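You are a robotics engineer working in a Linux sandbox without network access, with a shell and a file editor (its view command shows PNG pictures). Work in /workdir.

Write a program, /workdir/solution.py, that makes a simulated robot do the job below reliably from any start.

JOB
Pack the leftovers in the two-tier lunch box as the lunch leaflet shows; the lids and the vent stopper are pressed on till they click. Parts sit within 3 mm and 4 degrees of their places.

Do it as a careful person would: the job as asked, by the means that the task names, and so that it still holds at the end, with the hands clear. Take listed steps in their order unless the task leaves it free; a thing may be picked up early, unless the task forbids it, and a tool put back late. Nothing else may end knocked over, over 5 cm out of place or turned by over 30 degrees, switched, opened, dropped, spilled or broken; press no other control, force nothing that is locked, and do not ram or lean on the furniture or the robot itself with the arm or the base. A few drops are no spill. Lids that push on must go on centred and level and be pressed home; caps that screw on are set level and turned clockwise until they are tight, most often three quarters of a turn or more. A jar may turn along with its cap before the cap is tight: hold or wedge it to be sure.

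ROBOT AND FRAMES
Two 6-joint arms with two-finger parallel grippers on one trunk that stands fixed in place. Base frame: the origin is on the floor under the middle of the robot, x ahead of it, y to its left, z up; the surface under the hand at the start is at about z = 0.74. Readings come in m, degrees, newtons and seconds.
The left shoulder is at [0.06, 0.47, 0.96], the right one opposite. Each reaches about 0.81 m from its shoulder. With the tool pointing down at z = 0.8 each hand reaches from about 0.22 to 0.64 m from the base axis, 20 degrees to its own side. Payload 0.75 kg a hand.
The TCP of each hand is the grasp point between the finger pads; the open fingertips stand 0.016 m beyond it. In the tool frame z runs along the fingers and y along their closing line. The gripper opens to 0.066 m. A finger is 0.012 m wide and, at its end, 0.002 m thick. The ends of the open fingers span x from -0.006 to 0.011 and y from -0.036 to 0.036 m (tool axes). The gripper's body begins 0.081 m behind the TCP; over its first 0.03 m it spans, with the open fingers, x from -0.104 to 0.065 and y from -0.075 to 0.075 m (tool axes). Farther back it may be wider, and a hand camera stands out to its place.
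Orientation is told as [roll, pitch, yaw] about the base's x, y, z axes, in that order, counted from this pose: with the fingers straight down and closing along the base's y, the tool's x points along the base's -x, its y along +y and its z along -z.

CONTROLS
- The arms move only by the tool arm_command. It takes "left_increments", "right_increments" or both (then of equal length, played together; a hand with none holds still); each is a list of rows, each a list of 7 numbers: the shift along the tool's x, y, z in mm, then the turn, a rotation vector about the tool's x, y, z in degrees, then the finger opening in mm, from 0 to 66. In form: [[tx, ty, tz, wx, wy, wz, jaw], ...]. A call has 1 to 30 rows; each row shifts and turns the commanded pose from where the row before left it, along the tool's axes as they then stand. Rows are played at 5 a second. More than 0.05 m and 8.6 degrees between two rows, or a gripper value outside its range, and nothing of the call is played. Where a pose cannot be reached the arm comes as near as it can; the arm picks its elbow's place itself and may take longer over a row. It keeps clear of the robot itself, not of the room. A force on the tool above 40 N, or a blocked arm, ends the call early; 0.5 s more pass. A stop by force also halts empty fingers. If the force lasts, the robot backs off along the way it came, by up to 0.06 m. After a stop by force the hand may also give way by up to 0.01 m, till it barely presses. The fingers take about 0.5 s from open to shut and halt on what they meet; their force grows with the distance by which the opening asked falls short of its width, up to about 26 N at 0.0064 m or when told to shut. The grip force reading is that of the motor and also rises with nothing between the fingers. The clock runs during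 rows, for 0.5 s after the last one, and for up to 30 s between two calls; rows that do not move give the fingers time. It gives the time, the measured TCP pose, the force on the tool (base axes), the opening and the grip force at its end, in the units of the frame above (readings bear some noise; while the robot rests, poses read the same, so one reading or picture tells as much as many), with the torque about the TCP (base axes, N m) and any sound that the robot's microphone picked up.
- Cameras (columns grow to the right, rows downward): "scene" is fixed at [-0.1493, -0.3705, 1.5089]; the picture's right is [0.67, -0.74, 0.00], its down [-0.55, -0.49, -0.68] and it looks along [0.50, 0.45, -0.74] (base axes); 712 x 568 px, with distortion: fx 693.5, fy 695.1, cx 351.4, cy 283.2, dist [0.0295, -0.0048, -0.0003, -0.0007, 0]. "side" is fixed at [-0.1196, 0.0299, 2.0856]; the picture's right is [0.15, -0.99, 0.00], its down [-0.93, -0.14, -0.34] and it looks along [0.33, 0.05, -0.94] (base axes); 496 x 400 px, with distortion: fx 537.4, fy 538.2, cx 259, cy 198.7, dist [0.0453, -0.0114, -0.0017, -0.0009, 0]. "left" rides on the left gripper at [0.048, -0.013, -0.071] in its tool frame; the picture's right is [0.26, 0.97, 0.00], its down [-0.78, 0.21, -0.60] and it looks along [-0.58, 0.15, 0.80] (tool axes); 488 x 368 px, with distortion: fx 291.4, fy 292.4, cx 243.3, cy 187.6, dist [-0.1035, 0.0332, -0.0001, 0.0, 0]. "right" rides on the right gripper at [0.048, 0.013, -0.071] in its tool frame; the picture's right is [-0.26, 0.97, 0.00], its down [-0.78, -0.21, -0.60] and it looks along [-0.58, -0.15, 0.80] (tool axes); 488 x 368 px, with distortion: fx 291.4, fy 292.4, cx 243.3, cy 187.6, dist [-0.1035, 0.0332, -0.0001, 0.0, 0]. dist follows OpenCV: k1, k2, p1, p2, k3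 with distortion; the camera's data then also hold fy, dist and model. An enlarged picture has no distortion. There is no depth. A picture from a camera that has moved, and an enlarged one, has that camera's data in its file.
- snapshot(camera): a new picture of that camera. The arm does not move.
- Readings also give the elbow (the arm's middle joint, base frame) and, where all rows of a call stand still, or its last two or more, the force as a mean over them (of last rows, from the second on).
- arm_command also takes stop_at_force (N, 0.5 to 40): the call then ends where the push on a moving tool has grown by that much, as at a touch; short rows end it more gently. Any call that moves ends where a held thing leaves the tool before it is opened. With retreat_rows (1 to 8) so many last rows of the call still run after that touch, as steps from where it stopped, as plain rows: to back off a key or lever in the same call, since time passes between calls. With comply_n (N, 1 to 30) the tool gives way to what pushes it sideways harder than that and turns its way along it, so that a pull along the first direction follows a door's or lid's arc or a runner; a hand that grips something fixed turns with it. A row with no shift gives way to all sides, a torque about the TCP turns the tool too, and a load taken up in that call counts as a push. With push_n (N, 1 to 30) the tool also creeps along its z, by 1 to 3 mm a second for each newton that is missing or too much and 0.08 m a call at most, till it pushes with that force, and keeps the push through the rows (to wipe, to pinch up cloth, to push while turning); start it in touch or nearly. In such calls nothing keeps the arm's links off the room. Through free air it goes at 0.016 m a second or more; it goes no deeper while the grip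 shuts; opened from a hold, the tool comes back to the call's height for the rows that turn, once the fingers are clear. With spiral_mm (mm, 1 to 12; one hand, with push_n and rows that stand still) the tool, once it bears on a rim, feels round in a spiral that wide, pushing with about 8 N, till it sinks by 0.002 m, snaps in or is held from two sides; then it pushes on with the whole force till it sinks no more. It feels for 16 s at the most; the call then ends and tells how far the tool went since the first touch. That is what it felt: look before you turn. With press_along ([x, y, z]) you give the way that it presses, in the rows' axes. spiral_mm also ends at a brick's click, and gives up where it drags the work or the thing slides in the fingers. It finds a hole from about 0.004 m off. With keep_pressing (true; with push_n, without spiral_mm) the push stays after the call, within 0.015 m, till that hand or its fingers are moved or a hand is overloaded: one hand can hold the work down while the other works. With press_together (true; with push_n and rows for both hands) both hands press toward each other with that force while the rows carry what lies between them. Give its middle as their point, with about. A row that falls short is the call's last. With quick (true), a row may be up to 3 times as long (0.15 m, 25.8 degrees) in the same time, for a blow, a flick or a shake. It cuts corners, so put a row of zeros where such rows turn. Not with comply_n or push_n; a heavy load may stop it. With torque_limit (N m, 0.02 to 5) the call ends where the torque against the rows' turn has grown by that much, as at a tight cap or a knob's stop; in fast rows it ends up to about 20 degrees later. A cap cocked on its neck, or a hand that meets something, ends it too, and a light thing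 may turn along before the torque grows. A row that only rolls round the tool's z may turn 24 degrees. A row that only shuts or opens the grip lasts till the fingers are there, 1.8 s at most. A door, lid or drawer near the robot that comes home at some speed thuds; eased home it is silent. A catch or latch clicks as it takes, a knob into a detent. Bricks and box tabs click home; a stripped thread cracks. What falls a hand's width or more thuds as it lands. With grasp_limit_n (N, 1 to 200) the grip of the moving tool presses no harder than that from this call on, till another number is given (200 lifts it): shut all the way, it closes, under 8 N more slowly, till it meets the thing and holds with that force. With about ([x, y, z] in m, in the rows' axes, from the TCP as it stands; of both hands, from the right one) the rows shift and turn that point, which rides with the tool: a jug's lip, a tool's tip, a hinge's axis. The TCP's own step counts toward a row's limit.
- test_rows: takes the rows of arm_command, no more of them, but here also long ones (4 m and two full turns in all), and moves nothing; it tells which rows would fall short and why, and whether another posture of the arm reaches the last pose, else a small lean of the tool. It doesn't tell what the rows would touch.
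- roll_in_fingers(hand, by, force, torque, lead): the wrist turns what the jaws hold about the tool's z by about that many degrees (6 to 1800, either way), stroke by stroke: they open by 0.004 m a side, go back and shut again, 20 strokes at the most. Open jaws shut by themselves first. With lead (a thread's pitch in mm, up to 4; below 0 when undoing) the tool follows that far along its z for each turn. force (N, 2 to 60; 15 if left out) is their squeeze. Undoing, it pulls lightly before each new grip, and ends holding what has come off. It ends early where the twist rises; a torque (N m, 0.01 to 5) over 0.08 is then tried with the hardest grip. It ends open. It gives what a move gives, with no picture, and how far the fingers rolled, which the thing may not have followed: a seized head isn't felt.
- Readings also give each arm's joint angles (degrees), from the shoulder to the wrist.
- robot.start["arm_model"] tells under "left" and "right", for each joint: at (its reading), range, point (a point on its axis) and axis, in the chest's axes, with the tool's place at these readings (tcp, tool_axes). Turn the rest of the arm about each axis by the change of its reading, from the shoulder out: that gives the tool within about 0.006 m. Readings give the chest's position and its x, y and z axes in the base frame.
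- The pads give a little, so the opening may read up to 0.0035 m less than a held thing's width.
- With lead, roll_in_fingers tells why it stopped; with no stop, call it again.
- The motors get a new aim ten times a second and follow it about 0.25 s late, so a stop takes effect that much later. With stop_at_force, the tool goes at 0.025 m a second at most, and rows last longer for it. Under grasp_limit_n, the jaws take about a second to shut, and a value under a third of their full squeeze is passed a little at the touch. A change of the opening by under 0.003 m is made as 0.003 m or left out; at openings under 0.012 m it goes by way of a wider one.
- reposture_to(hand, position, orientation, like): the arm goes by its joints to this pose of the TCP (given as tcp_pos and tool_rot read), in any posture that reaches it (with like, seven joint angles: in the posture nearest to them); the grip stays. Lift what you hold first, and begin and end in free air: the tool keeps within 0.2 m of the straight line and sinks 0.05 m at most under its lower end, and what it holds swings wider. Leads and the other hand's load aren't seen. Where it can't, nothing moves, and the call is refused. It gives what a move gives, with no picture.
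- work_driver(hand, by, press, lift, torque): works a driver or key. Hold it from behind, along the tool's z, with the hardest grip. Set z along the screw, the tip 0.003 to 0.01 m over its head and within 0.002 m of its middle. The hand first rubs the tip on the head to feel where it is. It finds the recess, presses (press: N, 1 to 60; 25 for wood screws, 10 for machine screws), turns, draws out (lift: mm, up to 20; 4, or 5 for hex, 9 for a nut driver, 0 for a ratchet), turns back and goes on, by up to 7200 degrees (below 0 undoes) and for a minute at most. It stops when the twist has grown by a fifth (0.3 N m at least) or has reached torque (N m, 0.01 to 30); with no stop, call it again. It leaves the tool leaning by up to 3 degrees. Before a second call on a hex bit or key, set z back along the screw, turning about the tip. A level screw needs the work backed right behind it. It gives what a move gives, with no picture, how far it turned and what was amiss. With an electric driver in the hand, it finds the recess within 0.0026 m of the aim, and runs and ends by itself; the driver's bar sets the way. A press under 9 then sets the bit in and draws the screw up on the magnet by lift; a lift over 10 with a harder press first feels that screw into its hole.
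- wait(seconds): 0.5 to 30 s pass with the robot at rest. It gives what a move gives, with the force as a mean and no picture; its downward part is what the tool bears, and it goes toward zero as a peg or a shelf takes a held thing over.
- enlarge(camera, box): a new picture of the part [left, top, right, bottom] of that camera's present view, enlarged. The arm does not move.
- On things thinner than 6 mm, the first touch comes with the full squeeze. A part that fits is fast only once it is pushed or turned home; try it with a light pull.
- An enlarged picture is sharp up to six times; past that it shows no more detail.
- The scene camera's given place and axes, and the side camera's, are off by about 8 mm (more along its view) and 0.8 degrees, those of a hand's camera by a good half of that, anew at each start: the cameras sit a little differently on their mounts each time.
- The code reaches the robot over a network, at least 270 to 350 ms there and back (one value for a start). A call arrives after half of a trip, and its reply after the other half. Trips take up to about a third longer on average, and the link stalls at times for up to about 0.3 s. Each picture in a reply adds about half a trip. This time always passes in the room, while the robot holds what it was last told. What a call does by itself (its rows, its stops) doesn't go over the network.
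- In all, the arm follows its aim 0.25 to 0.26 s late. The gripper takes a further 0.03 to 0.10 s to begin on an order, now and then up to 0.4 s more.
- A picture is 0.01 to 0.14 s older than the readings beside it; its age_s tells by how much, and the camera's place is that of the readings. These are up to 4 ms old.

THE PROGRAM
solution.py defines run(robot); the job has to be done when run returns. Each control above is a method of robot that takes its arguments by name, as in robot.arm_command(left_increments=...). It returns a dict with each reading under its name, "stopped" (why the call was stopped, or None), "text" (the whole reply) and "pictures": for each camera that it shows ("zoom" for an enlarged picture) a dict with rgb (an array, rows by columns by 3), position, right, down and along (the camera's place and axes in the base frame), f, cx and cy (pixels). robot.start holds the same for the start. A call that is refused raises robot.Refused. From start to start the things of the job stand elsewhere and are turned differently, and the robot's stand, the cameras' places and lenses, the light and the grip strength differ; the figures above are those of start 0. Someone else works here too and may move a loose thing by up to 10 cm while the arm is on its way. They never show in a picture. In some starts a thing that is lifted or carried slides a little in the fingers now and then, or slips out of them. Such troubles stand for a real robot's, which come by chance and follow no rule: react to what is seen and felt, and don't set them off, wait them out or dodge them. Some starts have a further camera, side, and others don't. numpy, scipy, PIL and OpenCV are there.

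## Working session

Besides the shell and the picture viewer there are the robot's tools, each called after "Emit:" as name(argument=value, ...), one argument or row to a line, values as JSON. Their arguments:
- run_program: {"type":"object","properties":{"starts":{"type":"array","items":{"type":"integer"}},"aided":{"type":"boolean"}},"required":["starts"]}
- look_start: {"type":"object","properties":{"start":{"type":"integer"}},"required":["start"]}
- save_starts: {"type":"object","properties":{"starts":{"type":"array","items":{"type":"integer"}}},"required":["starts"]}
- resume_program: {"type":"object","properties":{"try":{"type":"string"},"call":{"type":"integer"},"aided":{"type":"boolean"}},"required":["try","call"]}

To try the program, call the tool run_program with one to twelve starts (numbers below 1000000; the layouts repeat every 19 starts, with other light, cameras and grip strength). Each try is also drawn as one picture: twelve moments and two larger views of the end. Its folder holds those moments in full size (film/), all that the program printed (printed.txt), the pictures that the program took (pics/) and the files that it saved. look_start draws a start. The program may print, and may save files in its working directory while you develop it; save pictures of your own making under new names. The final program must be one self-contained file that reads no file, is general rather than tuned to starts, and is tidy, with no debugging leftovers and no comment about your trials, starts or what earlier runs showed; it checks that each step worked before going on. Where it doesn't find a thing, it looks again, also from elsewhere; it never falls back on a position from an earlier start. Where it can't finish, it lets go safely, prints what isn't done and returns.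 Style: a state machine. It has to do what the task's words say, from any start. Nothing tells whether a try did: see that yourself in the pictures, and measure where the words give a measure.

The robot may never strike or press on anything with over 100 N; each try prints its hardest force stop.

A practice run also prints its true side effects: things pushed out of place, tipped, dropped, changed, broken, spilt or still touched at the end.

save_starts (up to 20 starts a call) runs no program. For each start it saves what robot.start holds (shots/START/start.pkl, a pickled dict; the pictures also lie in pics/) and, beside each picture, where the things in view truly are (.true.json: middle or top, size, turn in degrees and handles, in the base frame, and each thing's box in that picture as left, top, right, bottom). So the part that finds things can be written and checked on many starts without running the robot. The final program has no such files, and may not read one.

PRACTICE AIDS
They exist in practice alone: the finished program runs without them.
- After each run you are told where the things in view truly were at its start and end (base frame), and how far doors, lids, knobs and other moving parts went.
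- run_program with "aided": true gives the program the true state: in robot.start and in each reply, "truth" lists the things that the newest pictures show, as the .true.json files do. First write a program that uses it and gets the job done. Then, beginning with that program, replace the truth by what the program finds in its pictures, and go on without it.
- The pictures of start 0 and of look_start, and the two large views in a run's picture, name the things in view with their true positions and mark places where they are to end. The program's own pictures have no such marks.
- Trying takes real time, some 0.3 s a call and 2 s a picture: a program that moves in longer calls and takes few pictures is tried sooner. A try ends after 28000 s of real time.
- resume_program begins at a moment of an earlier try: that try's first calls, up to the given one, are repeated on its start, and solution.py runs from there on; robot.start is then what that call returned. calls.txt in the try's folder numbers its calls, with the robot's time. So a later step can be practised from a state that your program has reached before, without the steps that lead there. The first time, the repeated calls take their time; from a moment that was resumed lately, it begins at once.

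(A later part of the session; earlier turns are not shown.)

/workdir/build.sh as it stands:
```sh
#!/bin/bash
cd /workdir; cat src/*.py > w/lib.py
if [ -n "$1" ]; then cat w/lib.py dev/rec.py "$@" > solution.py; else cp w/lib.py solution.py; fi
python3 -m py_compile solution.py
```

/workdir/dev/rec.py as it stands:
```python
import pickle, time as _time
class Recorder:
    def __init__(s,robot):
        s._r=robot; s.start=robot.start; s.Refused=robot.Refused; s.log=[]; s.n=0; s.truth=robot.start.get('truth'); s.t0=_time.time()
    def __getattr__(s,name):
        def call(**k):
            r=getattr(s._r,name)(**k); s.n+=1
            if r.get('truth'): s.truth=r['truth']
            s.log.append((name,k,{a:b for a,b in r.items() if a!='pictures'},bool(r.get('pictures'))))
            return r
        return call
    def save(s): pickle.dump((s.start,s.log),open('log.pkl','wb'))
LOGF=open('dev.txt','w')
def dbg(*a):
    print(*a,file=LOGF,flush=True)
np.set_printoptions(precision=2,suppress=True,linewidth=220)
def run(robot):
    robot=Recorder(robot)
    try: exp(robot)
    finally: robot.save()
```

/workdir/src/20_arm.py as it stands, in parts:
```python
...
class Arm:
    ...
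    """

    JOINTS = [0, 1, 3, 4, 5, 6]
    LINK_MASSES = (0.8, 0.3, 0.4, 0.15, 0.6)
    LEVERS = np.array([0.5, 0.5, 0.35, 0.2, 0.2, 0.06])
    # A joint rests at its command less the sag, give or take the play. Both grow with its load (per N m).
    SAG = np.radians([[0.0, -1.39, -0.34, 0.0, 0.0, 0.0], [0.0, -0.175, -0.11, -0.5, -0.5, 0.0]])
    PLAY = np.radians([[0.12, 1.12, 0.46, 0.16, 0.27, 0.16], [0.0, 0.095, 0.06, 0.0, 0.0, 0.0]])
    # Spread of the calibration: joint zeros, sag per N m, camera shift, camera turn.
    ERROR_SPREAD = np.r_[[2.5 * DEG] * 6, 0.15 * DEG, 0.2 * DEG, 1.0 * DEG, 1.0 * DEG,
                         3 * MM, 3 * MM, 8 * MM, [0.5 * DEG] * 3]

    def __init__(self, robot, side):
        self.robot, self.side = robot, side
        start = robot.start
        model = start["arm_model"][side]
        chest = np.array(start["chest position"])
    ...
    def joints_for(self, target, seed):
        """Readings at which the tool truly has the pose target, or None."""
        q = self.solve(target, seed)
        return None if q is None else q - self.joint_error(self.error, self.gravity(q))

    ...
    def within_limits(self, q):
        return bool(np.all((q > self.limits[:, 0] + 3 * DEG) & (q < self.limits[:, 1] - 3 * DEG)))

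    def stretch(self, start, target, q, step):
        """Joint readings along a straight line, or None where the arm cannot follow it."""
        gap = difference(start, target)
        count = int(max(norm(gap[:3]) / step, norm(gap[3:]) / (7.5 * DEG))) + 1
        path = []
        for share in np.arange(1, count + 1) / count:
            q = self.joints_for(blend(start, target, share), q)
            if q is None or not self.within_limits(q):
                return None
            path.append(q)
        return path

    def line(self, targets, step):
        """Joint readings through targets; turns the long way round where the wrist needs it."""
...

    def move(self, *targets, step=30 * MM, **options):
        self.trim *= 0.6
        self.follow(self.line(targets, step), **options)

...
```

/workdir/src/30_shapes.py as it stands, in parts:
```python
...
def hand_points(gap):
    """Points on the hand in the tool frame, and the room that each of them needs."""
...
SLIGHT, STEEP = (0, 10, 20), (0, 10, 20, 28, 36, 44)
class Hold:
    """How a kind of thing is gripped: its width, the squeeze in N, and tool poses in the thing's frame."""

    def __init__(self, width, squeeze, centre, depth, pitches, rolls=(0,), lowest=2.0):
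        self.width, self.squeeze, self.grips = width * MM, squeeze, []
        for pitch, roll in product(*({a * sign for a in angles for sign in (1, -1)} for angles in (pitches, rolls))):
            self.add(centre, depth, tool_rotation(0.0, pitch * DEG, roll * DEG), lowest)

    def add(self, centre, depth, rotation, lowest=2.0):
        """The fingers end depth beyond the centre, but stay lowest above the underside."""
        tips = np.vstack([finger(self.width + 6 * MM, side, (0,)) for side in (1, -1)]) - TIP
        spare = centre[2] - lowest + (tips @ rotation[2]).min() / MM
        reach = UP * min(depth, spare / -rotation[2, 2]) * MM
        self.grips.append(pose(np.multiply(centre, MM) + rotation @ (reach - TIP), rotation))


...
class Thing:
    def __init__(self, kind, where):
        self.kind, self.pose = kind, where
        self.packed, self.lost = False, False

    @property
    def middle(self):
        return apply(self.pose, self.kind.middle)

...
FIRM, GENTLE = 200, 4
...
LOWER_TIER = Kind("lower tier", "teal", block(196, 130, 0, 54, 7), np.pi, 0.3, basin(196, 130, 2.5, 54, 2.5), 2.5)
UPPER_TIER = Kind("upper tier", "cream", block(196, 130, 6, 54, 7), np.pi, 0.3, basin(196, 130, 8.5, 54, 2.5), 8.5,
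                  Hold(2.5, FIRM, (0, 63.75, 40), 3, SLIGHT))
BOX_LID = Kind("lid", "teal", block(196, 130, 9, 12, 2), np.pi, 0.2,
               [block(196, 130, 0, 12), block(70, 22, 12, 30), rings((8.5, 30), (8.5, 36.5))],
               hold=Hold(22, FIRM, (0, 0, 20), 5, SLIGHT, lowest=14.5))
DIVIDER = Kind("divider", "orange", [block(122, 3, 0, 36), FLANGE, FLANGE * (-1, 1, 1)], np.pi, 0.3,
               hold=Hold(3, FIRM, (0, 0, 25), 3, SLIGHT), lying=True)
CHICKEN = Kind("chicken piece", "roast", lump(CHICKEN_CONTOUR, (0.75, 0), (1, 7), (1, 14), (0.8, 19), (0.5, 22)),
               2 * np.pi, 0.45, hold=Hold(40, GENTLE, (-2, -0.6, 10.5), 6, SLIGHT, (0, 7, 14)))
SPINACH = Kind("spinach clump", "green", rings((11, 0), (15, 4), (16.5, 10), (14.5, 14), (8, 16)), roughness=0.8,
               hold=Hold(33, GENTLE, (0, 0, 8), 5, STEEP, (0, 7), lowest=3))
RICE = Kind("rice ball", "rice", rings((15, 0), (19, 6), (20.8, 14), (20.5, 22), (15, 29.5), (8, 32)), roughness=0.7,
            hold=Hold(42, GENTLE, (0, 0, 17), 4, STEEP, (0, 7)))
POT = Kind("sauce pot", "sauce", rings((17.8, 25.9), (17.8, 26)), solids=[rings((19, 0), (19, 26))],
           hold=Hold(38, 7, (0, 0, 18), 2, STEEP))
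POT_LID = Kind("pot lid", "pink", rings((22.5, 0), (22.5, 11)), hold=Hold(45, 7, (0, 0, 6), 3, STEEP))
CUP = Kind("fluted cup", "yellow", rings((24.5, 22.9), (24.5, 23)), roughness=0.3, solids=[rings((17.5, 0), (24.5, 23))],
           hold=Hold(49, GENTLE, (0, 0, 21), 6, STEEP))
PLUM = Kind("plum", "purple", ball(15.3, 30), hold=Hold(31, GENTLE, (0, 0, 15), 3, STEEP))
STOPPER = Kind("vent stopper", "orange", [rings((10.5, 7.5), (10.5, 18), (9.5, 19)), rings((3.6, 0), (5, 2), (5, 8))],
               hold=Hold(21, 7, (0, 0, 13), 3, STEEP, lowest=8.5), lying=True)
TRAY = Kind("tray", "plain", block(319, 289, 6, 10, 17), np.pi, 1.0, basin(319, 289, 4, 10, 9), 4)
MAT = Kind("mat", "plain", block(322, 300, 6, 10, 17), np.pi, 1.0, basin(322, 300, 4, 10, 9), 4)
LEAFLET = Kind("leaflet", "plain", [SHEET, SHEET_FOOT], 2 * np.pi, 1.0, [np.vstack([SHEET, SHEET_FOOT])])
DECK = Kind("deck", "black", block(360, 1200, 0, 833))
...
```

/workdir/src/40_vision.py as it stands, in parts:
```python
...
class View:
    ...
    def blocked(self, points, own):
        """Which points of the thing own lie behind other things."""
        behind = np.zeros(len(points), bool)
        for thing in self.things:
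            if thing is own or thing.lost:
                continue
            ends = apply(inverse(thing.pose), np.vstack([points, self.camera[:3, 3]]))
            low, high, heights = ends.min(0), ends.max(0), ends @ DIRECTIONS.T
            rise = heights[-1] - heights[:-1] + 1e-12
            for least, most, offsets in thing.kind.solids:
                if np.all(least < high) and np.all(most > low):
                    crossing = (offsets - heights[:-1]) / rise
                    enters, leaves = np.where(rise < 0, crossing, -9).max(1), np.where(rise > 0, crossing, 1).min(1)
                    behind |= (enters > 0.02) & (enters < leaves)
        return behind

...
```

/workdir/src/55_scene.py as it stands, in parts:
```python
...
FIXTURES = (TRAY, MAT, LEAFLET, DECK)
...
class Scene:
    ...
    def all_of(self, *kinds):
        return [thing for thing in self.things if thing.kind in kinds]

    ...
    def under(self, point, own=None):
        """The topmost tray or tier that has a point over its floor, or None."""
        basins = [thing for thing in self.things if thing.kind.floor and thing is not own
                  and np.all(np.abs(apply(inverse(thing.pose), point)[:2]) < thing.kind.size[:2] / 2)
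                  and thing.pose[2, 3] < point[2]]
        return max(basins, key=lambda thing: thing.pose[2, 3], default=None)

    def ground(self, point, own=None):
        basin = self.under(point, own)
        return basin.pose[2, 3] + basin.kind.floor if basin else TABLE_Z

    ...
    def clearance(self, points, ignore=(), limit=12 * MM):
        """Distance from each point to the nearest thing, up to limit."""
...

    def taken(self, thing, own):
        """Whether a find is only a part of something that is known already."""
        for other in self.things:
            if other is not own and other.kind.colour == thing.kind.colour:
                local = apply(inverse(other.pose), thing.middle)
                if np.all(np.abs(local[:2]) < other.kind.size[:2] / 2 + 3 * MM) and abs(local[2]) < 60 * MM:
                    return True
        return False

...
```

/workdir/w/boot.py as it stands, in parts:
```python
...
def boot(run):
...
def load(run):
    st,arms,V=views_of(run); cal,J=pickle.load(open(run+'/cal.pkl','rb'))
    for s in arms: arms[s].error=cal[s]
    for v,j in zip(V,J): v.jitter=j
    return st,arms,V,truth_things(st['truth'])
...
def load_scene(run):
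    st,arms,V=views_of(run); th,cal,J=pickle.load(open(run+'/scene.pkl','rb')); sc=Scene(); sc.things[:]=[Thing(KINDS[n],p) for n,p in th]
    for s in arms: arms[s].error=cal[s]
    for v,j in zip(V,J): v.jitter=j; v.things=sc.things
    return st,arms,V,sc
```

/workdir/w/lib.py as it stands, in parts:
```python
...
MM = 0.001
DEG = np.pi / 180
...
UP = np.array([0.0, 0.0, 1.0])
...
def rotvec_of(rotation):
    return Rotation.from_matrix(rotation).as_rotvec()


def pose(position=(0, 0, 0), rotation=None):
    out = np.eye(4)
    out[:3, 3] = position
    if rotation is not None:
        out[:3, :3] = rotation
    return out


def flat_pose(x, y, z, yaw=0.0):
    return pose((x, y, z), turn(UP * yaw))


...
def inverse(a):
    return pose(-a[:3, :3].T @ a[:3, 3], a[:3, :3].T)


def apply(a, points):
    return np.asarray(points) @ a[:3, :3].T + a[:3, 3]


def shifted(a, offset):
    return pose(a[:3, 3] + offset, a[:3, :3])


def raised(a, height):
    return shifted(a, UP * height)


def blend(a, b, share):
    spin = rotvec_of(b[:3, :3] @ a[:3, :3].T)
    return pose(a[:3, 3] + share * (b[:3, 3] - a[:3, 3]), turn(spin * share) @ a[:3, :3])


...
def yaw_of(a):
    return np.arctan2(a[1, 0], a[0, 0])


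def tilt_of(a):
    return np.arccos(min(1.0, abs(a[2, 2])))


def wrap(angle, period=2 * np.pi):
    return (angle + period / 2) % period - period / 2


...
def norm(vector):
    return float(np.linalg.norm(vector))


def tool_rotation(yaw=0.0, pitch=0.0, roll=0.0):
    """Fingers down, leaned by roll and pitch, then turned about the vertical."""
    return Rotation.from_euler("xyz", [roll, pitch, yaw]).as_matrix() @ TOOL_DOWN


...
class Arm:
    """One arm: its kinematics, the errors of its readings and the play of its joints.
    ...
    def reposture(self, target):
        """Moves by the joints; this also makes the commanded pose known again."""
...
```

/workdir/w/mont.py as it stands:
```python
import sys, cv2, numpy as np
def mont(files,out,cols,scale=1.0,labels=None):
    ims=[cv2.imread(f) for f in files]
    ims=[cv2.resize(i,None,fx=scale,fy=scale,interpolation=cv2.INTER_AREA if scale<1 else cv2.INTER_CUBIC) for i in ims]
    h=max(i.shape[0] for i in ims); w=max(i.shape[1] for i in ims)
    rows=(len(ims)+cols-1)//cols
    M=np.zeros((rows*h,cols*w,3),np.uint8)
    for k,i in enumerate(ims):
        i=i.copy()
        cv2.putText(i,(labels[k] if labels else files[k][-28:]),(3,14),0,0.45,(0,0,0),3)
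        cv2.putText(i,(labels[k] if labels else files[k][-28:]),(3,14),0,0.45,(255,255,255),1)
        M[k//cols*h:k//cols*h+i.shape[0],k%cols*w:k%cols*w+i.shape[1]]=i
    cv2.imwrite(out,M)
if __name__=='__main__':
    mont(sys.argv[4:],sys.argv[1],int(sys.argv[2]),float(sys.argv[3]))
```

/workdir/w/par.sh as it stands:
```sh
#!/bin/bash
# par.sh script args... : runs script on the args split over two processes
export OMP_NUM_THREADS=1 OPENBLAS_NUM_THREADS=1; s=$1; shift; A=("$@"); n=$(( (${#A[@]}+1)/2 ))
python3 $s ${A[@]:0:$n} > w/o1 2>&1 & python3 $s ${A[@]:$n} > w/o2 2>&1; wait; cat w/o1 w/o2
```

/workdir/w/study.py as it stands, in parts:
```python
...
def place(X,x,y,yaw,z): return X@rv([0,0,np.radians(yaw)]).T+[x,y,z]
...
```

```bash
cd /workdir
python3 - <<'E'
p='src/40_vision.py'; s=open(p).read()
s=s.replace("if thing is own or thing.lost:","if thing is own:")
open(p,'w').write(s)
p='src/30_shapes.py'; s=open(p).read()
s=s.replace('''        self.packed, self.lost = False, False
''','''        self.packed = False
''')
s=s.replace('''    def __init__(self, width, squeeze, centre, depth, pitches, rolls=(0,), lowest=2.0):
        self.width, self.squeeze, self.grips = width * MM, squeeze, []
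        for pitch, roll in product(*({a * sign for a in angles for sign in (1, -1)} for angles in (pitches, rolls))):
            self.add(centre, depth, tool_rotation(0.0, pitch * DEG, roll * DEG), lowest)
''','''    def __init__(self, width, squeeze, centre, depth, pitches, rolls=(0,), yaws=(0,), lowest=2.0, sway=0.0):
        self.width, self.squeeze, self.grips = width * MM, squeeze, []
        self.sway = sway * DEG  # how far it may tilt in the fingers, where that can be seen
        pitches, rolls = (sorted({a * sign for a in angles for sign in (1, -1)}) for angles in (pitches, rolls))
        for angles in product(yaws, pitches, rolls):
            self.add(centre, depth, tool_rotation(*np.radians(angles)), lowest)
''')
s=s.replace("Hold(2.5, FIRM, (0, 63.75, 40), 3, SLIGHT))","Hold(2.5, FIRM, (0, 63.75, 36), 3, SLIGHT, yaws=(0, 180), sway=3))")
s=s.replace("hold=Hold(22, FIRM, (0, 0, 20), 5, SLIGHT, lowest=14.5))","hold=Hold(22, FIRM, (0, 0, 20), 5, SLIGHT, lowest=14.5, sway=2))")
s=s.replace("hold=Hold(3, FIRM, (0, 0, 25), 3, SLIGHT), lying=True)","hold=Hold(3, FIRM, (-28, 0, 22), 3, SLIGHT, sway=1), lying=True)")
s=s.replace("hold=Hold(40, GENTLE, (-2, -0.6, 10.5), 6, SLIGHT, (0, 7, 14)))","hold=Hold(40, GENTLE, (-2, -0.6, 10.5), 6, SLIGHT, (0, 7, 14, 17), (0, 180)))")
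open(p,'w').write(s)

p='src/20_arm.py'; s=open(p).read()
s=s.replace('''    # Spread of the calibration''','''    WRIST, SPAN = 0.2, 0.597  # from the wrist to the TCP, and from the shoulder to the wrist at most
    # Spread of the calibration''')
s=s.replace('''        return bool(np.all((q > self.limits[:, 0] + 3 * DEG) & (q < self.limits[:, 1] - 3 * DEG)))
''','''        return bool(np.all((q > self.limits[:, 0] + 3 * DEG) & (q < self.limits[:, 1] - 3 * DEG)) and q[4] > 8 * DEG)

    def within_reach(self, target):
        """A pose, drawn in toward the shoulder if it lies too far out."""
        wrist = apply(target, -self.WRIST * UP) - self.shoulder
        share = np.sqrt(max(self.SPAN ** 2 - wrist[2] ** 2, 0.01)) / norm(wrist[:2])
        return shifted(target, min(0.0, share - 1) * wrist * (1, 1, 0))
''')
s=s.replace("q = self.joints_for(blend(start, target, share), q)","q = self.joints_for(self.within_reach(blend(start, target, share)), q)")
open(p,'w').write(s)
E
cat > src/60_planning.py <<'E'


# ---------------------------------------------------------------- planning

RETREAT = 22 * MM  # the fingers come and go this far along their own line
RELEASE = 3.5 * MM  # they let go with this much play
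RELAY_COST = 3.0


def backed(tool, distance=RETREAT):
    return tool @ pose(-distance * UP)


def release_opening(hold):
    return max(hold.width + RELEASE, 13 * MM)


class Leg:
    """One carry by one arm. The thing, taken as its twin, is set down at place; last tells if that is its goal."""

    def __init__(self, arm, twin, grip, opening, place, cost):
        self.arm, self.twin, self.grip, self.opening, self.place, self.cost = arm, twin, grip, opening, place, cost
        self.last = True


class Planner:
    """Chooses arms, grips and ways."""

    def __init__(self, scene, arms):
        self.scene, self.arms = scene, arms

    def room(self, tools, gap, ignore=(), load=None):
        """Least distance from the hand, and the points of its load, to the things, for each tool pose."""
        points, radii = hand_points(gap)
        if load is not None:
            points, radii = np.vstack([points, load]), np.r_[radii, np.zeros(len(load))]
        world = points @ np.swapaxes(tools[..., :3, :3], -1, -2) + tools[..., None, :3, 3]
        return (self.scene.clearance(world, ignore, 16 * MM) - radii).min(-1)

    def awkwardness(self, arm, tools, gap, ignore):
        """A cost for each tool pose, which is infinite where the arm cannot work from it."""
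        lean = np.arccos(np.clip(-tools[..., 2, 2], -1, 1))
        wrist = tools[..., :3, 3] - arm.WRIST * tools[..., :3, 2] - arm.shoulder
        reach = np.maximum(np.linalg.norm(wrist, axis=-1), np.linalg.norm(wrist + 60 * MM * UP, axis=-1))
        roll = wrap(np.arctan2(-tools[..., 0, 1], tools[..., 1, 1]) - np.arctan2(wrist[..., 1], wrist[..., 0]))
        cost = (lean / (20 * DEG)) ** 2 + (np.maximum(reach - 0.555, 0) / 0.025) ** 2 + (roll / (170 * DEG)) ** 4
        cost[(lean > 55 * DEG) | (reach > arm.SPAN - 4 * MM) | (np.abs(roll) > 160 * DEG)] = np.inf
        possible = np.isfinite(cost)
        if possible.any():
            room = np.minimum(*(self.room(backed(tools[possible], back), gap, ignore) for back in (0, RETREAT)))
            cost[possible] += np.where(room > 0.3 * MM, (np.maximum(5 * MM - room, 0) / (2.5 * MM)) ** 2, np.inf)
        return cost

    def options(self, arm, kind, where, gap, ignore):
        """Tool poses and their costs for a thing at a pose, by grip and twin."""
        tools = where @ np.array(kind.twins)[None] @ np.array(kind.hold.grips)[:, None]
        return tools, self.awkwardness(arm, tools, gap, ignore)

    def picks(self, arm, kind, where, ignore):
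        """Like options, with a wide or else a narrow opening, which is returned too."""
        wide, narrow = min(66 * MM, kind.hold.width + 14 * MM), release_opening(kind.hold) + 2 * MM
        tools, costs = self.options(arm, kind, where, wide, ignore)
        tight = self.options(arm, kind, where, narrow, ignore)[1] + 1.5 if costs.max() > 1.5 else costs
        return tools, np.minimum(costs, tight), np.where(costs <= tight, wide, narrow)

    def places(self, arm, kind, where, ignore):
        return self.options(arm, kind, where, release_opening(kind.hold), ignore)

    @staticmethod
    def best_leg(arm, kind, picks, places):
        """The cheapest pair of a pick and a place with the same grip, or None."""
        while True:
            totals = picks[1].min(1) + places[1].min(1)
            grip = totals.argmin()
            if not np.isfinite(totals[grip]):
                return None
            ends = [(tools, costs, (grip, costs[grip].argmin())) for tools, costs, *_ in (picks, places)]
            failed = [(costs, at) for tools, costs, at in ends if not arm.reaches(tools[at])]
            for costs, at in failed:
                costs[at] = np.inf
            if not failed:
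                (_, _, pick), (tools, _, place) = ends
                held = kind.hold.grips[grip]
                return Leg(arm, kind.twins[pick[1]], held, picks[2][pick], tools[place] @ inverse(held), totals[grip])

    def spots(self, thing, arms, yaws, count=3):
        """Free places, well apart, where a thing can be left for some arms; best on the tray or the mat."""
        scene, kind = self.scene, thing.kind
        known = np.vstack([other.points[:, :2] for other in scene.things if other.kind not in (DECK, LEAFLET)])
        border = cv2.convexHull(known.astype(np.float32))
        grid = product(*(np.arange(low, high, 15 * MM) for low, high in zip(known.min(0), known.max(0))))
        ranked = []
        for x, y in grid:
            reach = max(norm(arm.shoulder[:2] - (x, y)) for arm in arms)
            if reach < 0.64 and cv2.pointPolygonTest(border, (x, y), True) > kind.size[0] / 2:
                basin = scene.under((x, y, 1.0), thing)
                if basin is None or basin.kind in FIXTURES:
                    cost = max(reach, 0.52) + 0.05 * norm(thing.middle[:2] - (x, y)) + 0.1 * (basin is None)
                    ranked.append((cost, x, y, scene.ground((x, y, 1.0), thing)))
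        ranked.sort()
        outline = kind.bulk * (1, 1, 0) + 5 * MM * UP
        found = []
        for yaw in yaws:
            wheres = np.array([flat_pose(x, y, z, yaw) for _, x, y, z in ranked]).reshape(-1, 4, 4)
            points = outline @ wheres[:, :3, :3].transpose(0, 2, 1) + wheres[:, None, :3, 3]
            chosen = []
            for where in wheres[scene.free(points, thing)]:
                if len(chosen) < count and all(norm((where - other)[:3, 3]) > 40 * MM for other in chosen):
                    chosen.append(where)
            found += chosen
        return found

    def plan(self, thing, goal, bed=()):
        """The next leg that takes a thing toward its goal, or None. The fingers may touch the things in bed."""
        kind, ignore = thing.kind, [thing]
        picks = {arm: self.picks(arm, kind, thing.pose, ignore) for arm in self.arms}
        places = {arm: self.places(arm, kind, goal, [thing, *bed]) for arm in self.arms}
        upright = tilt_of(thing.pose) < 30 * DEG
        legs = [self.best_leg(arm, kind, picks[arm], places[arm]) for arm in self.arms if upright]
        best = min(filter(None, legs), key=lambda leg: leg.cost, default=None)
        yaws = yaw_of(goal) + np.arange(0, kind.period, np.pi / 4) if kind.period else [0.0]
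        for first, second in product(self.arms, repeat=2):
            least = picks[first][1].min() + places[second][1].min() + RELAY_COST
            for spot in self.spots(thing, (first, second), yaws) if least < (best.cost if best else np.inf) else ():
                leg = self.best_leg(first, kind, picks[first], self.places(first, kind, spot, ignore))
                onward = leg and self.best_leg(second, kind, self.picks(second, kind, spot, ignore), places[second])
                if onward and (best is None or leg.cost + onward.cost + RELAY_COST < best.cost):
                    best, leg.last = leg, False
                    leg.cost += onward.cost + RELAY_COST
        return best
E
python3 - <<'E'
p='/workdir/src/55_scene.py'; s=open(p).read()
s=s.replace('''    def taken(self''','''    def free(self, outlines, own):
        """Which outlines, lying just over the ground, keep well away from the things and from the rims."""
        if not len(outlines):
            return np.zeros(0, bool)
        from_things = self.clearance(outlines + 20 * MM * UP, [own, *self.all_of(TRAY, MAT)], 22 * MM)
        from_small = self.clearance(outlines + 3 * MM * UP, [own, *self.all_of(TRAY, MAT)], 10 * MM)
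        from_rims = self.clearance(outlines - MM * UP, [own], 7 * MM)
        return (from_things.min(1) > 21 * MM) & (from_small.min(1) > 9 * MM) & (from_rims.min(1) > 5 * MM)

    def taken(self''')
open(p,'w').write(s)
p='/workdir/src/20_arm.py'; s=open(p).read()
s=s.replace('''    def move(self''','''    def reaches(self, target):
        try:
            return bool(self.line([raised(target, 60 * MM), target], 60 * MM))
        except OutOfReach:
            return False

    def move(self''')
open(p,'w').write(s)
E
./build.sh; cat > w/t18.py <<'E'
from boot import *
import time
STEPS=[(DIVIDER,0,0,2.5,90),(CHICKEN,-51,1,2.5,0),(CHICKEN,-51,-1,2.5,0),(SPINACH,-51,1,24.5,0),(SPINACH,-51,-1,24.5,0),(RICE,51,1,2.5,0),(RICE,51,-1,2.5,0),(UPPER_TIER,0,0,48,0),(DIVIDER,0,0,56.5,90),
(POT,-51,1,56.5,0),(POT,-51,-1,56.5,0),(POT_LID,-51,1,73.5,0),(POT_LID,-51,-1,73.5,0),(CUP,51,1,56.5,0),(CUP,51,-1,56.5,0),(PLUM,51,1,57.7,0),(PLUM,51,-1,57.7,0),(BOX_LID,0,0,93,0),(STOPPER,0,0,122,0)]
for run in sys.argv[1:]:
    st,arms,V,sc=load_scene(run); A=list(arms.values()); L=arms['left']
    for a in A: a.q=a.joints_for(pose((.32,.38*np.sign(a.shoulder[1]),1.0),tool_rotation(0,.2)),a.q)
    box=sc.all_of(LOWER_TIER)[0]
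    if box.pose[:2,0]@(L.shoulder-box.middle)[:2]>0: box.pose=box.pose@flat_pose(0,0,0,np.pi)
    far=-np.sign(box.pose[:2,1]@(L.shoulder-box.middle)[:2])
    pl=Planner(sc,A); out=[]; t0=time.time()
    for kind,x,y,z,yaw in STEPS:
        goal=box.pose@flat_pose(x*MM,31*far*y*MM,z*MM,yaw*DEG)
        t=min([t for t in sc.all_of(kind) if not t.packed],key=lambda t:norm(t.middle-L.shoulder)); o=kind.name[:5]+':'
        for n in range(4):
            leg=pl.plan(t,goal,sc.all_of(CUP) if kind is PLUM else ())
            if not leg: o+='NONE'; break
            tool=leg.place@leg.grip; r=pl.room(tool[None],release_opening(kind.hold),[t,*(sc.all_of(CUP) if kind is PLUM else ())])[0]
            o+='%s%.0f/%.0f°'%(leg.arm.side[0],leg.cost,tilt_of(tool)/DEG)+('r%.0f'%(r*1e3) if r<4e-3 else '')+('n' if leg.opening<kind.hold.width+.0125 and kind.hold.width>.01 else '')+('' if leg.last else '>' if sc.under(leg.place[:3,3]+UP*.01,t) else 'T>'); t.pose=leg.place
            if leg.last: break
        t.pose=goal; t.packed=True; out.append(o)
    print(run[9:],'box',box.pose[:2,3],'%.0f'%(yaw_of(box.pose)/DEG),'%.0fs'%(time.time()-t0),*out,flush=True)
E
w/par.sh w/t18.py runs/013_start{0,2,3,11}
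```

```text
start0 box [0.37 0.13] -92 42s divid:l0/0° chick:l9/20°n>l1/17° chick:r13/26°n>l2/17° spina:l0/7° spina:l2/21° rice :r3/0°>l0/0°r4 rice :r3/0°>l0/7° upper:l0/0° divid:l0/0° sauce:r3/0°>l0/0° sauce:r3/0°>l0/0° pot l:r4/10°>l0/0° pot l:r4/10°>l0/0° flute:r4/10°>l0/0°r4 flute:r5/10°>l0/0°r4 plum:r3/0°>l0/0° plum:r3/0°>l0/0° lid:l0/0° vent :r3/0°>l0/0°
start2 box [0.36 0.08] -84 22s divid:l1/10° chick:NONE chick:NONE spina:l1/12° spina:r4/0°>l1/12° rice :r3/12°r4 rice :r1/0°r4 upper:l0/0° divid:l13/38°>l0/0° sauce:r4/0°>l1/0° sauce:r4/0°>l1/0° pot l:r5/10°>l2/10° pot l:r5/10°>l2/10° flute:r4/0°T>l1/0°r4 flute:r1/10°r3 plum:r2/10° plum:r1/10° lid:l0/0° vent :r4/20°
start3 box [0.41 0.14] -91 36s divid:l0/0° chick:r5/0°>l2/17° chick:r5/0°>l2/17° spina:l1/7° spina:l3/21° rice :r3/0°>l0/7° rice :r3/0°>l0/7° upper:l0/0° divid:l0/0° sauce:l3/20° sauce:r3/0°>l0/0° pot l:r4/10°>l1/0° pot l:r4/10°>l1/0° flute:r7/20°>l1/0°r4 flute:r11/36°>l1/0°r4 plum:r3/0°>l0/0° plum:r3/0°>l0/0° lid:l0/0° vent :r3/0°>l0/0°
start11 box [0.47 0.08] -97 40s divid:l0/0° chick:l4/20° chick:r5/0°T>l2/17° spina:r3/0°T>l0/7° spina:r3/0°T>l0/7° rice :r5/0°T>l2/20° rice :r3/0°T>l0/7° upper:l0/0° divid:l0/0° sauce:r4/0°T>l1/10° sauce:r3/0°T>l0/0° pot l:r4/0°T>l1/10° pot l:r3/0°T>l0/0° flute:r6/10°T>l2/20° flute:r6/20°T>l1/10°r3 plum:r5/0°>l2/20° plum:r4/0°T>l1/10° lid:l1/10° vent :r4/0°T>l1/10°
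```

```bash
cd /workdir && cat > w/t19.py <<'E'
from boot import *
for run in sorted(glob.glob('runs/013_start*')):
    th=pickle.load(open(run+'/scene.pkl','rb'))[0]
    print(run[9:],*['%s %s %.0f;'%(n[:5],p[:2,3],yaw_of(p)/DEG) for n,p in th if n[:5] in('chick','lower','tray','mat','leafl','vent ')])
st,arms,V,sc=load_scene('runs/013_start2'); A=list(arms.values()); pl=Planner(sc,A)
for t in sc.all_of(CHICKEN):
    for a in A:
        tools,c,o=pl.picks(a,CHICKEN,t.pose,[t]); print(a.side,c.ravel().reshape(2,5,7))
E
python3 w/t19.py 2>&1 | head -62
```

```text
start0 chick [ 0.23 -0.06] -95; chick [ 0.23 -0.16] -86; lower [0.37 0.13] 88; vent  [ 0.23 -0.25] 1; tray [ 0.35 -0.14] -0; mat [0.35 0.4 ] -0; leafl [0.55 0.21] -7;
start11 chick [ 0.33 -0.11] -97; chick [ 0.32 -0.21] -87; lower [0.47 0.08] 83; vent  [ 0.32 -0.3 ] -3; tray [ 0.44 -0.2 ] 179; mat [0.45 0.35] -1; leafl [0.51 0.74] 89;
start12 chick [ 0.23 -0.15] -94; chick [ 0.24 -0.26] -85; lower [0.39 0.01] 175; vent  [ 0.26 -0.37] -5; tray [ 0.35 -0.24] 1; mat [0.34 0.31] 1; leafl [0.55 0.11] -2;
start16 chick [ 0.28 -0.01] -95; chick [ 0.28 -0.11] -85; lower [0.43 0.17] 20; vent  [ 0.28 -0.2 ] 1; tray [ 0.4  -0.09] -0; mat [0.4  0.46] -0; leafl [0.61 0.23] -6;
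start18 chick [ 0.28 -0.15] -97; chick [ 0.27 -0.25] -87; lower [0.33 0.05] 5; vent  [ 0.27 -0.34] -3; tray [ 0.39 -0.24] 178; mat [0.4  0.31] 0; leafl [0.82 0.  ] 89;
start2 chick [ 0.23 -0.21] -86; chick [ 0.23 -0.11] -96; lower [0.36 0.08] 96; vent  [ 0.23 -0.3 ] -3; tray [ 0.34 -0.19] -0; mat [0.34 0.36] 0; leafl [0.56 0.08] 10;
start3 chick [ 0.29 -0.16] -85; chick [ 0.29 -0.05] -95; lower [0.41 0.14] 89; vent  [ 0.36 -0.31] -11; tray [ 0.4  -0.14] 0; mat [0.4  0.41] 0; leafl [0.59 0.2 ] 3;
start4 chick [ 0.23 -0.21] -86; chick [ 0.23 -0.1 ] -95; lower [0.33 0.09] 90; vent  [ 0.31 -0.38] 4; tray [ 0.35 -0.19] -0; mat [0.35 0.36] 0; leafl [0.56 0.07] 2;
start7 chick [ 0.29 -0.06] -85; chick [0.29 0.04] -95; lower [0.44 0.22] 86; vent  [ 0.28 -0.15] 9; tray [ 0.4  -0.04] -0; mat [0.41 0.5 ] -0; leafl [0.59 0.28] -1;
start9 chick [ 0.23 -0.1 ] -99; chick [ 0.22 -0.2 ] -90; lower [0.39 0.11] 2; vent  [ 0.22 -0.29] -3; tray [ 0.34 -0.19] 176; mat [0.35 0.36] 1; leafl [0.56 0.09] 5;
left [[[inf inf inf inf inf inf inf]
  [inf inf inf inf inf inf inf]
  [inf inf inf inf inf inf inf]
  [inf inf inf inf inf inf inf]
  [inf inf inf inf inf inf inf]]

 [[inf inf inf inf inf inf inf]
  [inf inf inf inf inf inf inf]
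  [inf inf inf inf inf inf inf]
  [inf inf inf inf inf inf inf]
  [inf inf inf inf inf inf inf]]]
right [[[inf inf inf inf inf inf inf]
  [inf inf inf inf inf inf inf]
  [inf inf inf inf inf inf inf]
  [inf inf inf inf inf inf inf]
  [inf inf inf inf inf inf inf]]

 [[inf inf inf inf inf inf inf]
  [inf inf inf inf inf inf inf]
  [inf inf inf inf inf inf inf]
  [inf inf inf inf inf inf inf]
  [inf inf inf inf inf inf inf]]]
left [[[inf inf inf inf inf inf inf]
  [inf inf inf inf inf inf inf]
  [inf inf inf inf inf inf inf]
  [inf inf inf inf inf inf inf]
  [inf inf inf inf inf inf inf]]

 [[inf inf inf inf inf inf inf]
  [inf inf inf inf inf inf inf]
  [inf inf inf inf inf inf inf]
  [inf inf inf inf inf inf inf]
  [inf inf inf inf inf inf inf]]]
right [[[inf inf inf inf inf inf inf]
  [inf inf inf inf inf inf inf]
  [inf inf inf inf inf inf inf]
  [inf inf inf inf inf inf inf]
  [inf inf inf inf inf inf inf]]

 [[inf inf inf inf inf inf inf]
  [inf inf inf inf inf inf inf]
  [inf inf inf inf inf inf inf]
  [inf inf inf inf inf inf inf]
  [inf inf inf inf inf inf inf]]]
```

```bash
cd /workdir && cat > dev/e6.py <<'E'
def P(x,y,z,yaw=0,pitch=0,roll=0): return pose((x,y,z),tool_rotation(yaw*DEG,pitch*DEG,roll*DEG))
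def exp(robot):
    A={s:Arm(robot,s) for s in ('left','right')}
    A['left'].reposture(P(.28,.5,1.12,0,10)); a=A['right']
    for y,yaw in((-.2,0),(-.2,90),(-.2,180),(-.2,-90),(-.05,90),(-.35,90)):
        a.move(P(.33,y,.92,yaw),step=45*MM)
        for z in (.755,.80):
            cs=[P(.30,y,z,yaw)]+[P(.30-.005*i,y,z,yaw) for i in range(1,30)]; last=a.command; rows=[]
            for c in cs:
                st=inverse(last)@c; rows.append([*np.round(st[:3,3]/MM,1).tolist(),*np.round(rotvec_of(st[:3,:3])/DEG,2).tolist(),50.]); last=c
            r=robot.test_rows(right_increments=rows); dbg(y,yaw,z,r['text'][:420])
    a.move(P(.33,-.2,1.1,180,0),step=45*MM); robot.enlarge(camera='right',box=[0,0,488,368])
    A['left'].move(P(.38,.15,1.0,-90,-40)); a.move(P(.38,-.12,.9,90,0)); robot.enlarge(camera='left',box=[0,0,488,368]); a.move(P(.38,-.12,.9,0,0)); robot.enlarge(camera='left',box=[0,0,488,368])
E
./build.sh dev/e6.py
```

```text
(no output)
```

Emit:
run_program(
  starts=[2],
  aided=true,
)

```text
start 2: the program ran to its end; ended at 54 s after 27 calls; force stops 0; side effects: none; picture: runs/015_start2/film.png
truly, at the start (base frame, m): lower lunch box tier middle [0.365, 0.08, 0.767], turned -83.0 degrees; upper lunch box tier middle [0.426, 0.32, 0.771], turned -90.0 degrees; divider middle [0.27, 0.463, 0.762], turned -90.0 degrees; leftover chicken piece middle [0.233, -0.105, 0.755], turned -95.0 degrees; leftover spinach clump middle [0.306, -0.088, 0.752], turned -90.0 degrees; rice ball middle [0.306, -0.222, 0.76], turned -90.0 degrees; sauce pot middle [0.384, -0.088, 0.757], turned -90.0 degrees; fluted cup middle [0.463, -0.09, 0.755], turned -90.0 degrees; small plum middle [0.463, -0.234, 0.759], turned -90.0 degrees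; divider middle [0.537, 0.509, 0.75], turned -169.0 degrees; leftover chicken piece middle [0.233, -0.21, 0.755], turned -85.0 degrees; leftover spinach clump middle [0.306, -0.156, 0.752], turned -10.0 degrees; rice ball middle [0.306, -0.292, 0.76], turned -10.0 degrees; sauce pot middle [0.384, -0.156, 0.757], turned -90.0 degrees; fluted cup middle [0.555, -0.253, 0.751], turned 74.0 degrees; small plum middle [0.463, -0.296, 0.759], turned -90.0 degrees
truly, at the end (base frame, m): lower lunch box tier middle [0.365, 0.08, 0.767], turned -83.0 degrees; upper lunch box tier middle [0.426, 0.32, 0.771], turned -90.0 degrees; divider middle [0.27, 0.463, 0.762], turned -90.0 degrees; leftover chicken piece middle [0.233, -0.105, 0.755], turned -95.0 degrees; leftover spinach clump middle [0.306, -0.088, 0.752], turned -90.0 degrees; rice ball middle [0.306, -0.222, 0.76], turned -90.0 degrees; sauce pot middle [0.384, -0.088, 0.757], turned -90.0 degrees; fluted cup middle [0.463, -0.09, 0.755], turned -90.0 degrees; small plum middle [0.463, -0.234, 0.759], turned -90.0 degrees; divider middle [0.537, 0.509, 0.75], turned -169.0 degrees; leftover chicken piece middle [0.233, -0.21, 0.755], turned -85.0 degrees; leftover spinach clump middle [0.306, -0.156, 0.752], turned -10.0 degrees; rice ball middle [0.306, -0.292, 0.76], turned -10.0 degrees; sauce pot middle [0.384, -0.156, 0.757], turned -90.0 degrees; fluted cup middle [0.555, -0.253, 0.751], turned 74.0 degrees; small plum middle [0.463, -0.296, 0.759], turned -90.0 degrees
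```

```bash
cd /workdir && cat runs/015_start2/dev.txt | cut -c1-430; python3 w/mont.py w/a.png 3 1.0 runs/015_start2/pics/*zoom*.png
```

```text
-0.2 0 0.755 right hand would fall short: row 15, 16, 17, 18, 19, 20, 21, 22, 23, 24, 25, 26, 27, 28, 29, 30 (row 15: the arm would meet the robot's body; short by 0.004 m and 0.0 degrees; no clear posture reaches the last pose from here)
-0.2 0 0.8 right hand would fall short: row 23, 24, 25, 26, 27, 28, 29, 30 (row 23: the arm would meet the robot's body; short by 0.003 m and 0.0 degrees; no clear posture reaches the last pose from here)
-0.2 90 0.755 right hand would fall short: row 12, 13, 14, 15, 16, 17, 18, 19, 20, 21, 22, 23, 24, 25, 26, 27, 28, 29, 30 (row 12: the arm would meet the robot's body; short by 0.005 m and 0.0 degrees; no clear posture reaches the last pose from here)
-0.2 90 0.8 right hand would fall short: row 16, 17, 18, 19, 20, 21, 22, 23, 24, 25, 26, 27, 28, 29, 30 (row 16: the arm would meet the robot's body; short by 0.006 m and 0.0 degrees; no clear posture reaches the last pose from here)
-0.2 180 0.755 right hand would fall short: row 22, 23, 24, 25, 26, 27, 28, 29, 30 (row 22: the arm would meet the robot's body; short by 0.007 m and 0.0 degrees; no clear posture reaches the last pose from here)
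-0.2 180 0.8 right hand would fall short: row 23, 24, 25, 26, 27, 28, 29, 30 (row 23: the arm would meet the robot's body; short by 0.004 m and 0.0 degrees; no clear posture reaches the last pose from here)
-0.2 -90 0.755 right hand would fall short: row 12, 13, 14, 15, 16, 17, 18, 19, 20, 21, 22, 23, 24, 25, 26, 27, 28, 29, 30 (row 12: the arm would meet the robot's body; short by 0.005 m and 0.0 degrees; no clear posture reaches the last pose from here)
-0.2 -90 0.8 right hand would fall short: row 16, 17, 18, 19, 20, 21, 22, 23, 24, 25, 26, 27, 28, 29, 30 (row 16: the arm would meet the robot's body; short by 0.005 m and 0.0 degrees; no clear posture reaches the last pose from here)
-0.05 90 0.755 right hand would fall short: row 12, 13, 14, 15, 16, 17, 18, 19, 20, 21, 22, 23, 24, 25, 26, 27, 28, 29, 30 (row 12: the arm would meet the robot's body; short by 0.005 m and 0.0 degrees; no clear posture reaches the last pose from here)
-0.05 90 0.8 right hand would fall short: row 16, 17, 18, 19, 20, 21, 22, 23, 24, 25, 26, 27, 28, 29, 30 (row 16: the arm would meet the robot's body; short by 0.005 m and 0.0 degrees; no clear posture reaches the last pose from here)
-0.35 90 0.755 right hand would fall short: row 12, 13, 14, 15, 16, 17, 18, 19, 20, 21, 22, 23, 24, 25, 26, 27, 28, 29, 30 (row 12: the arm would meet the robot's body; short by 0.005 m and 0.0 degrees; no clear posture reaches the last pose from here)
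-0.35 90 0.8 right hand would fall short: row 16, 17, 18, 19, 20, 21, 22, 23, 24, 25, 26, 27, 28, 29, 30 (row 16: the arm would meet the robot's body; short by 0.006 m and 0.0 degrees; no clear posture reaches the last pose from here)
```

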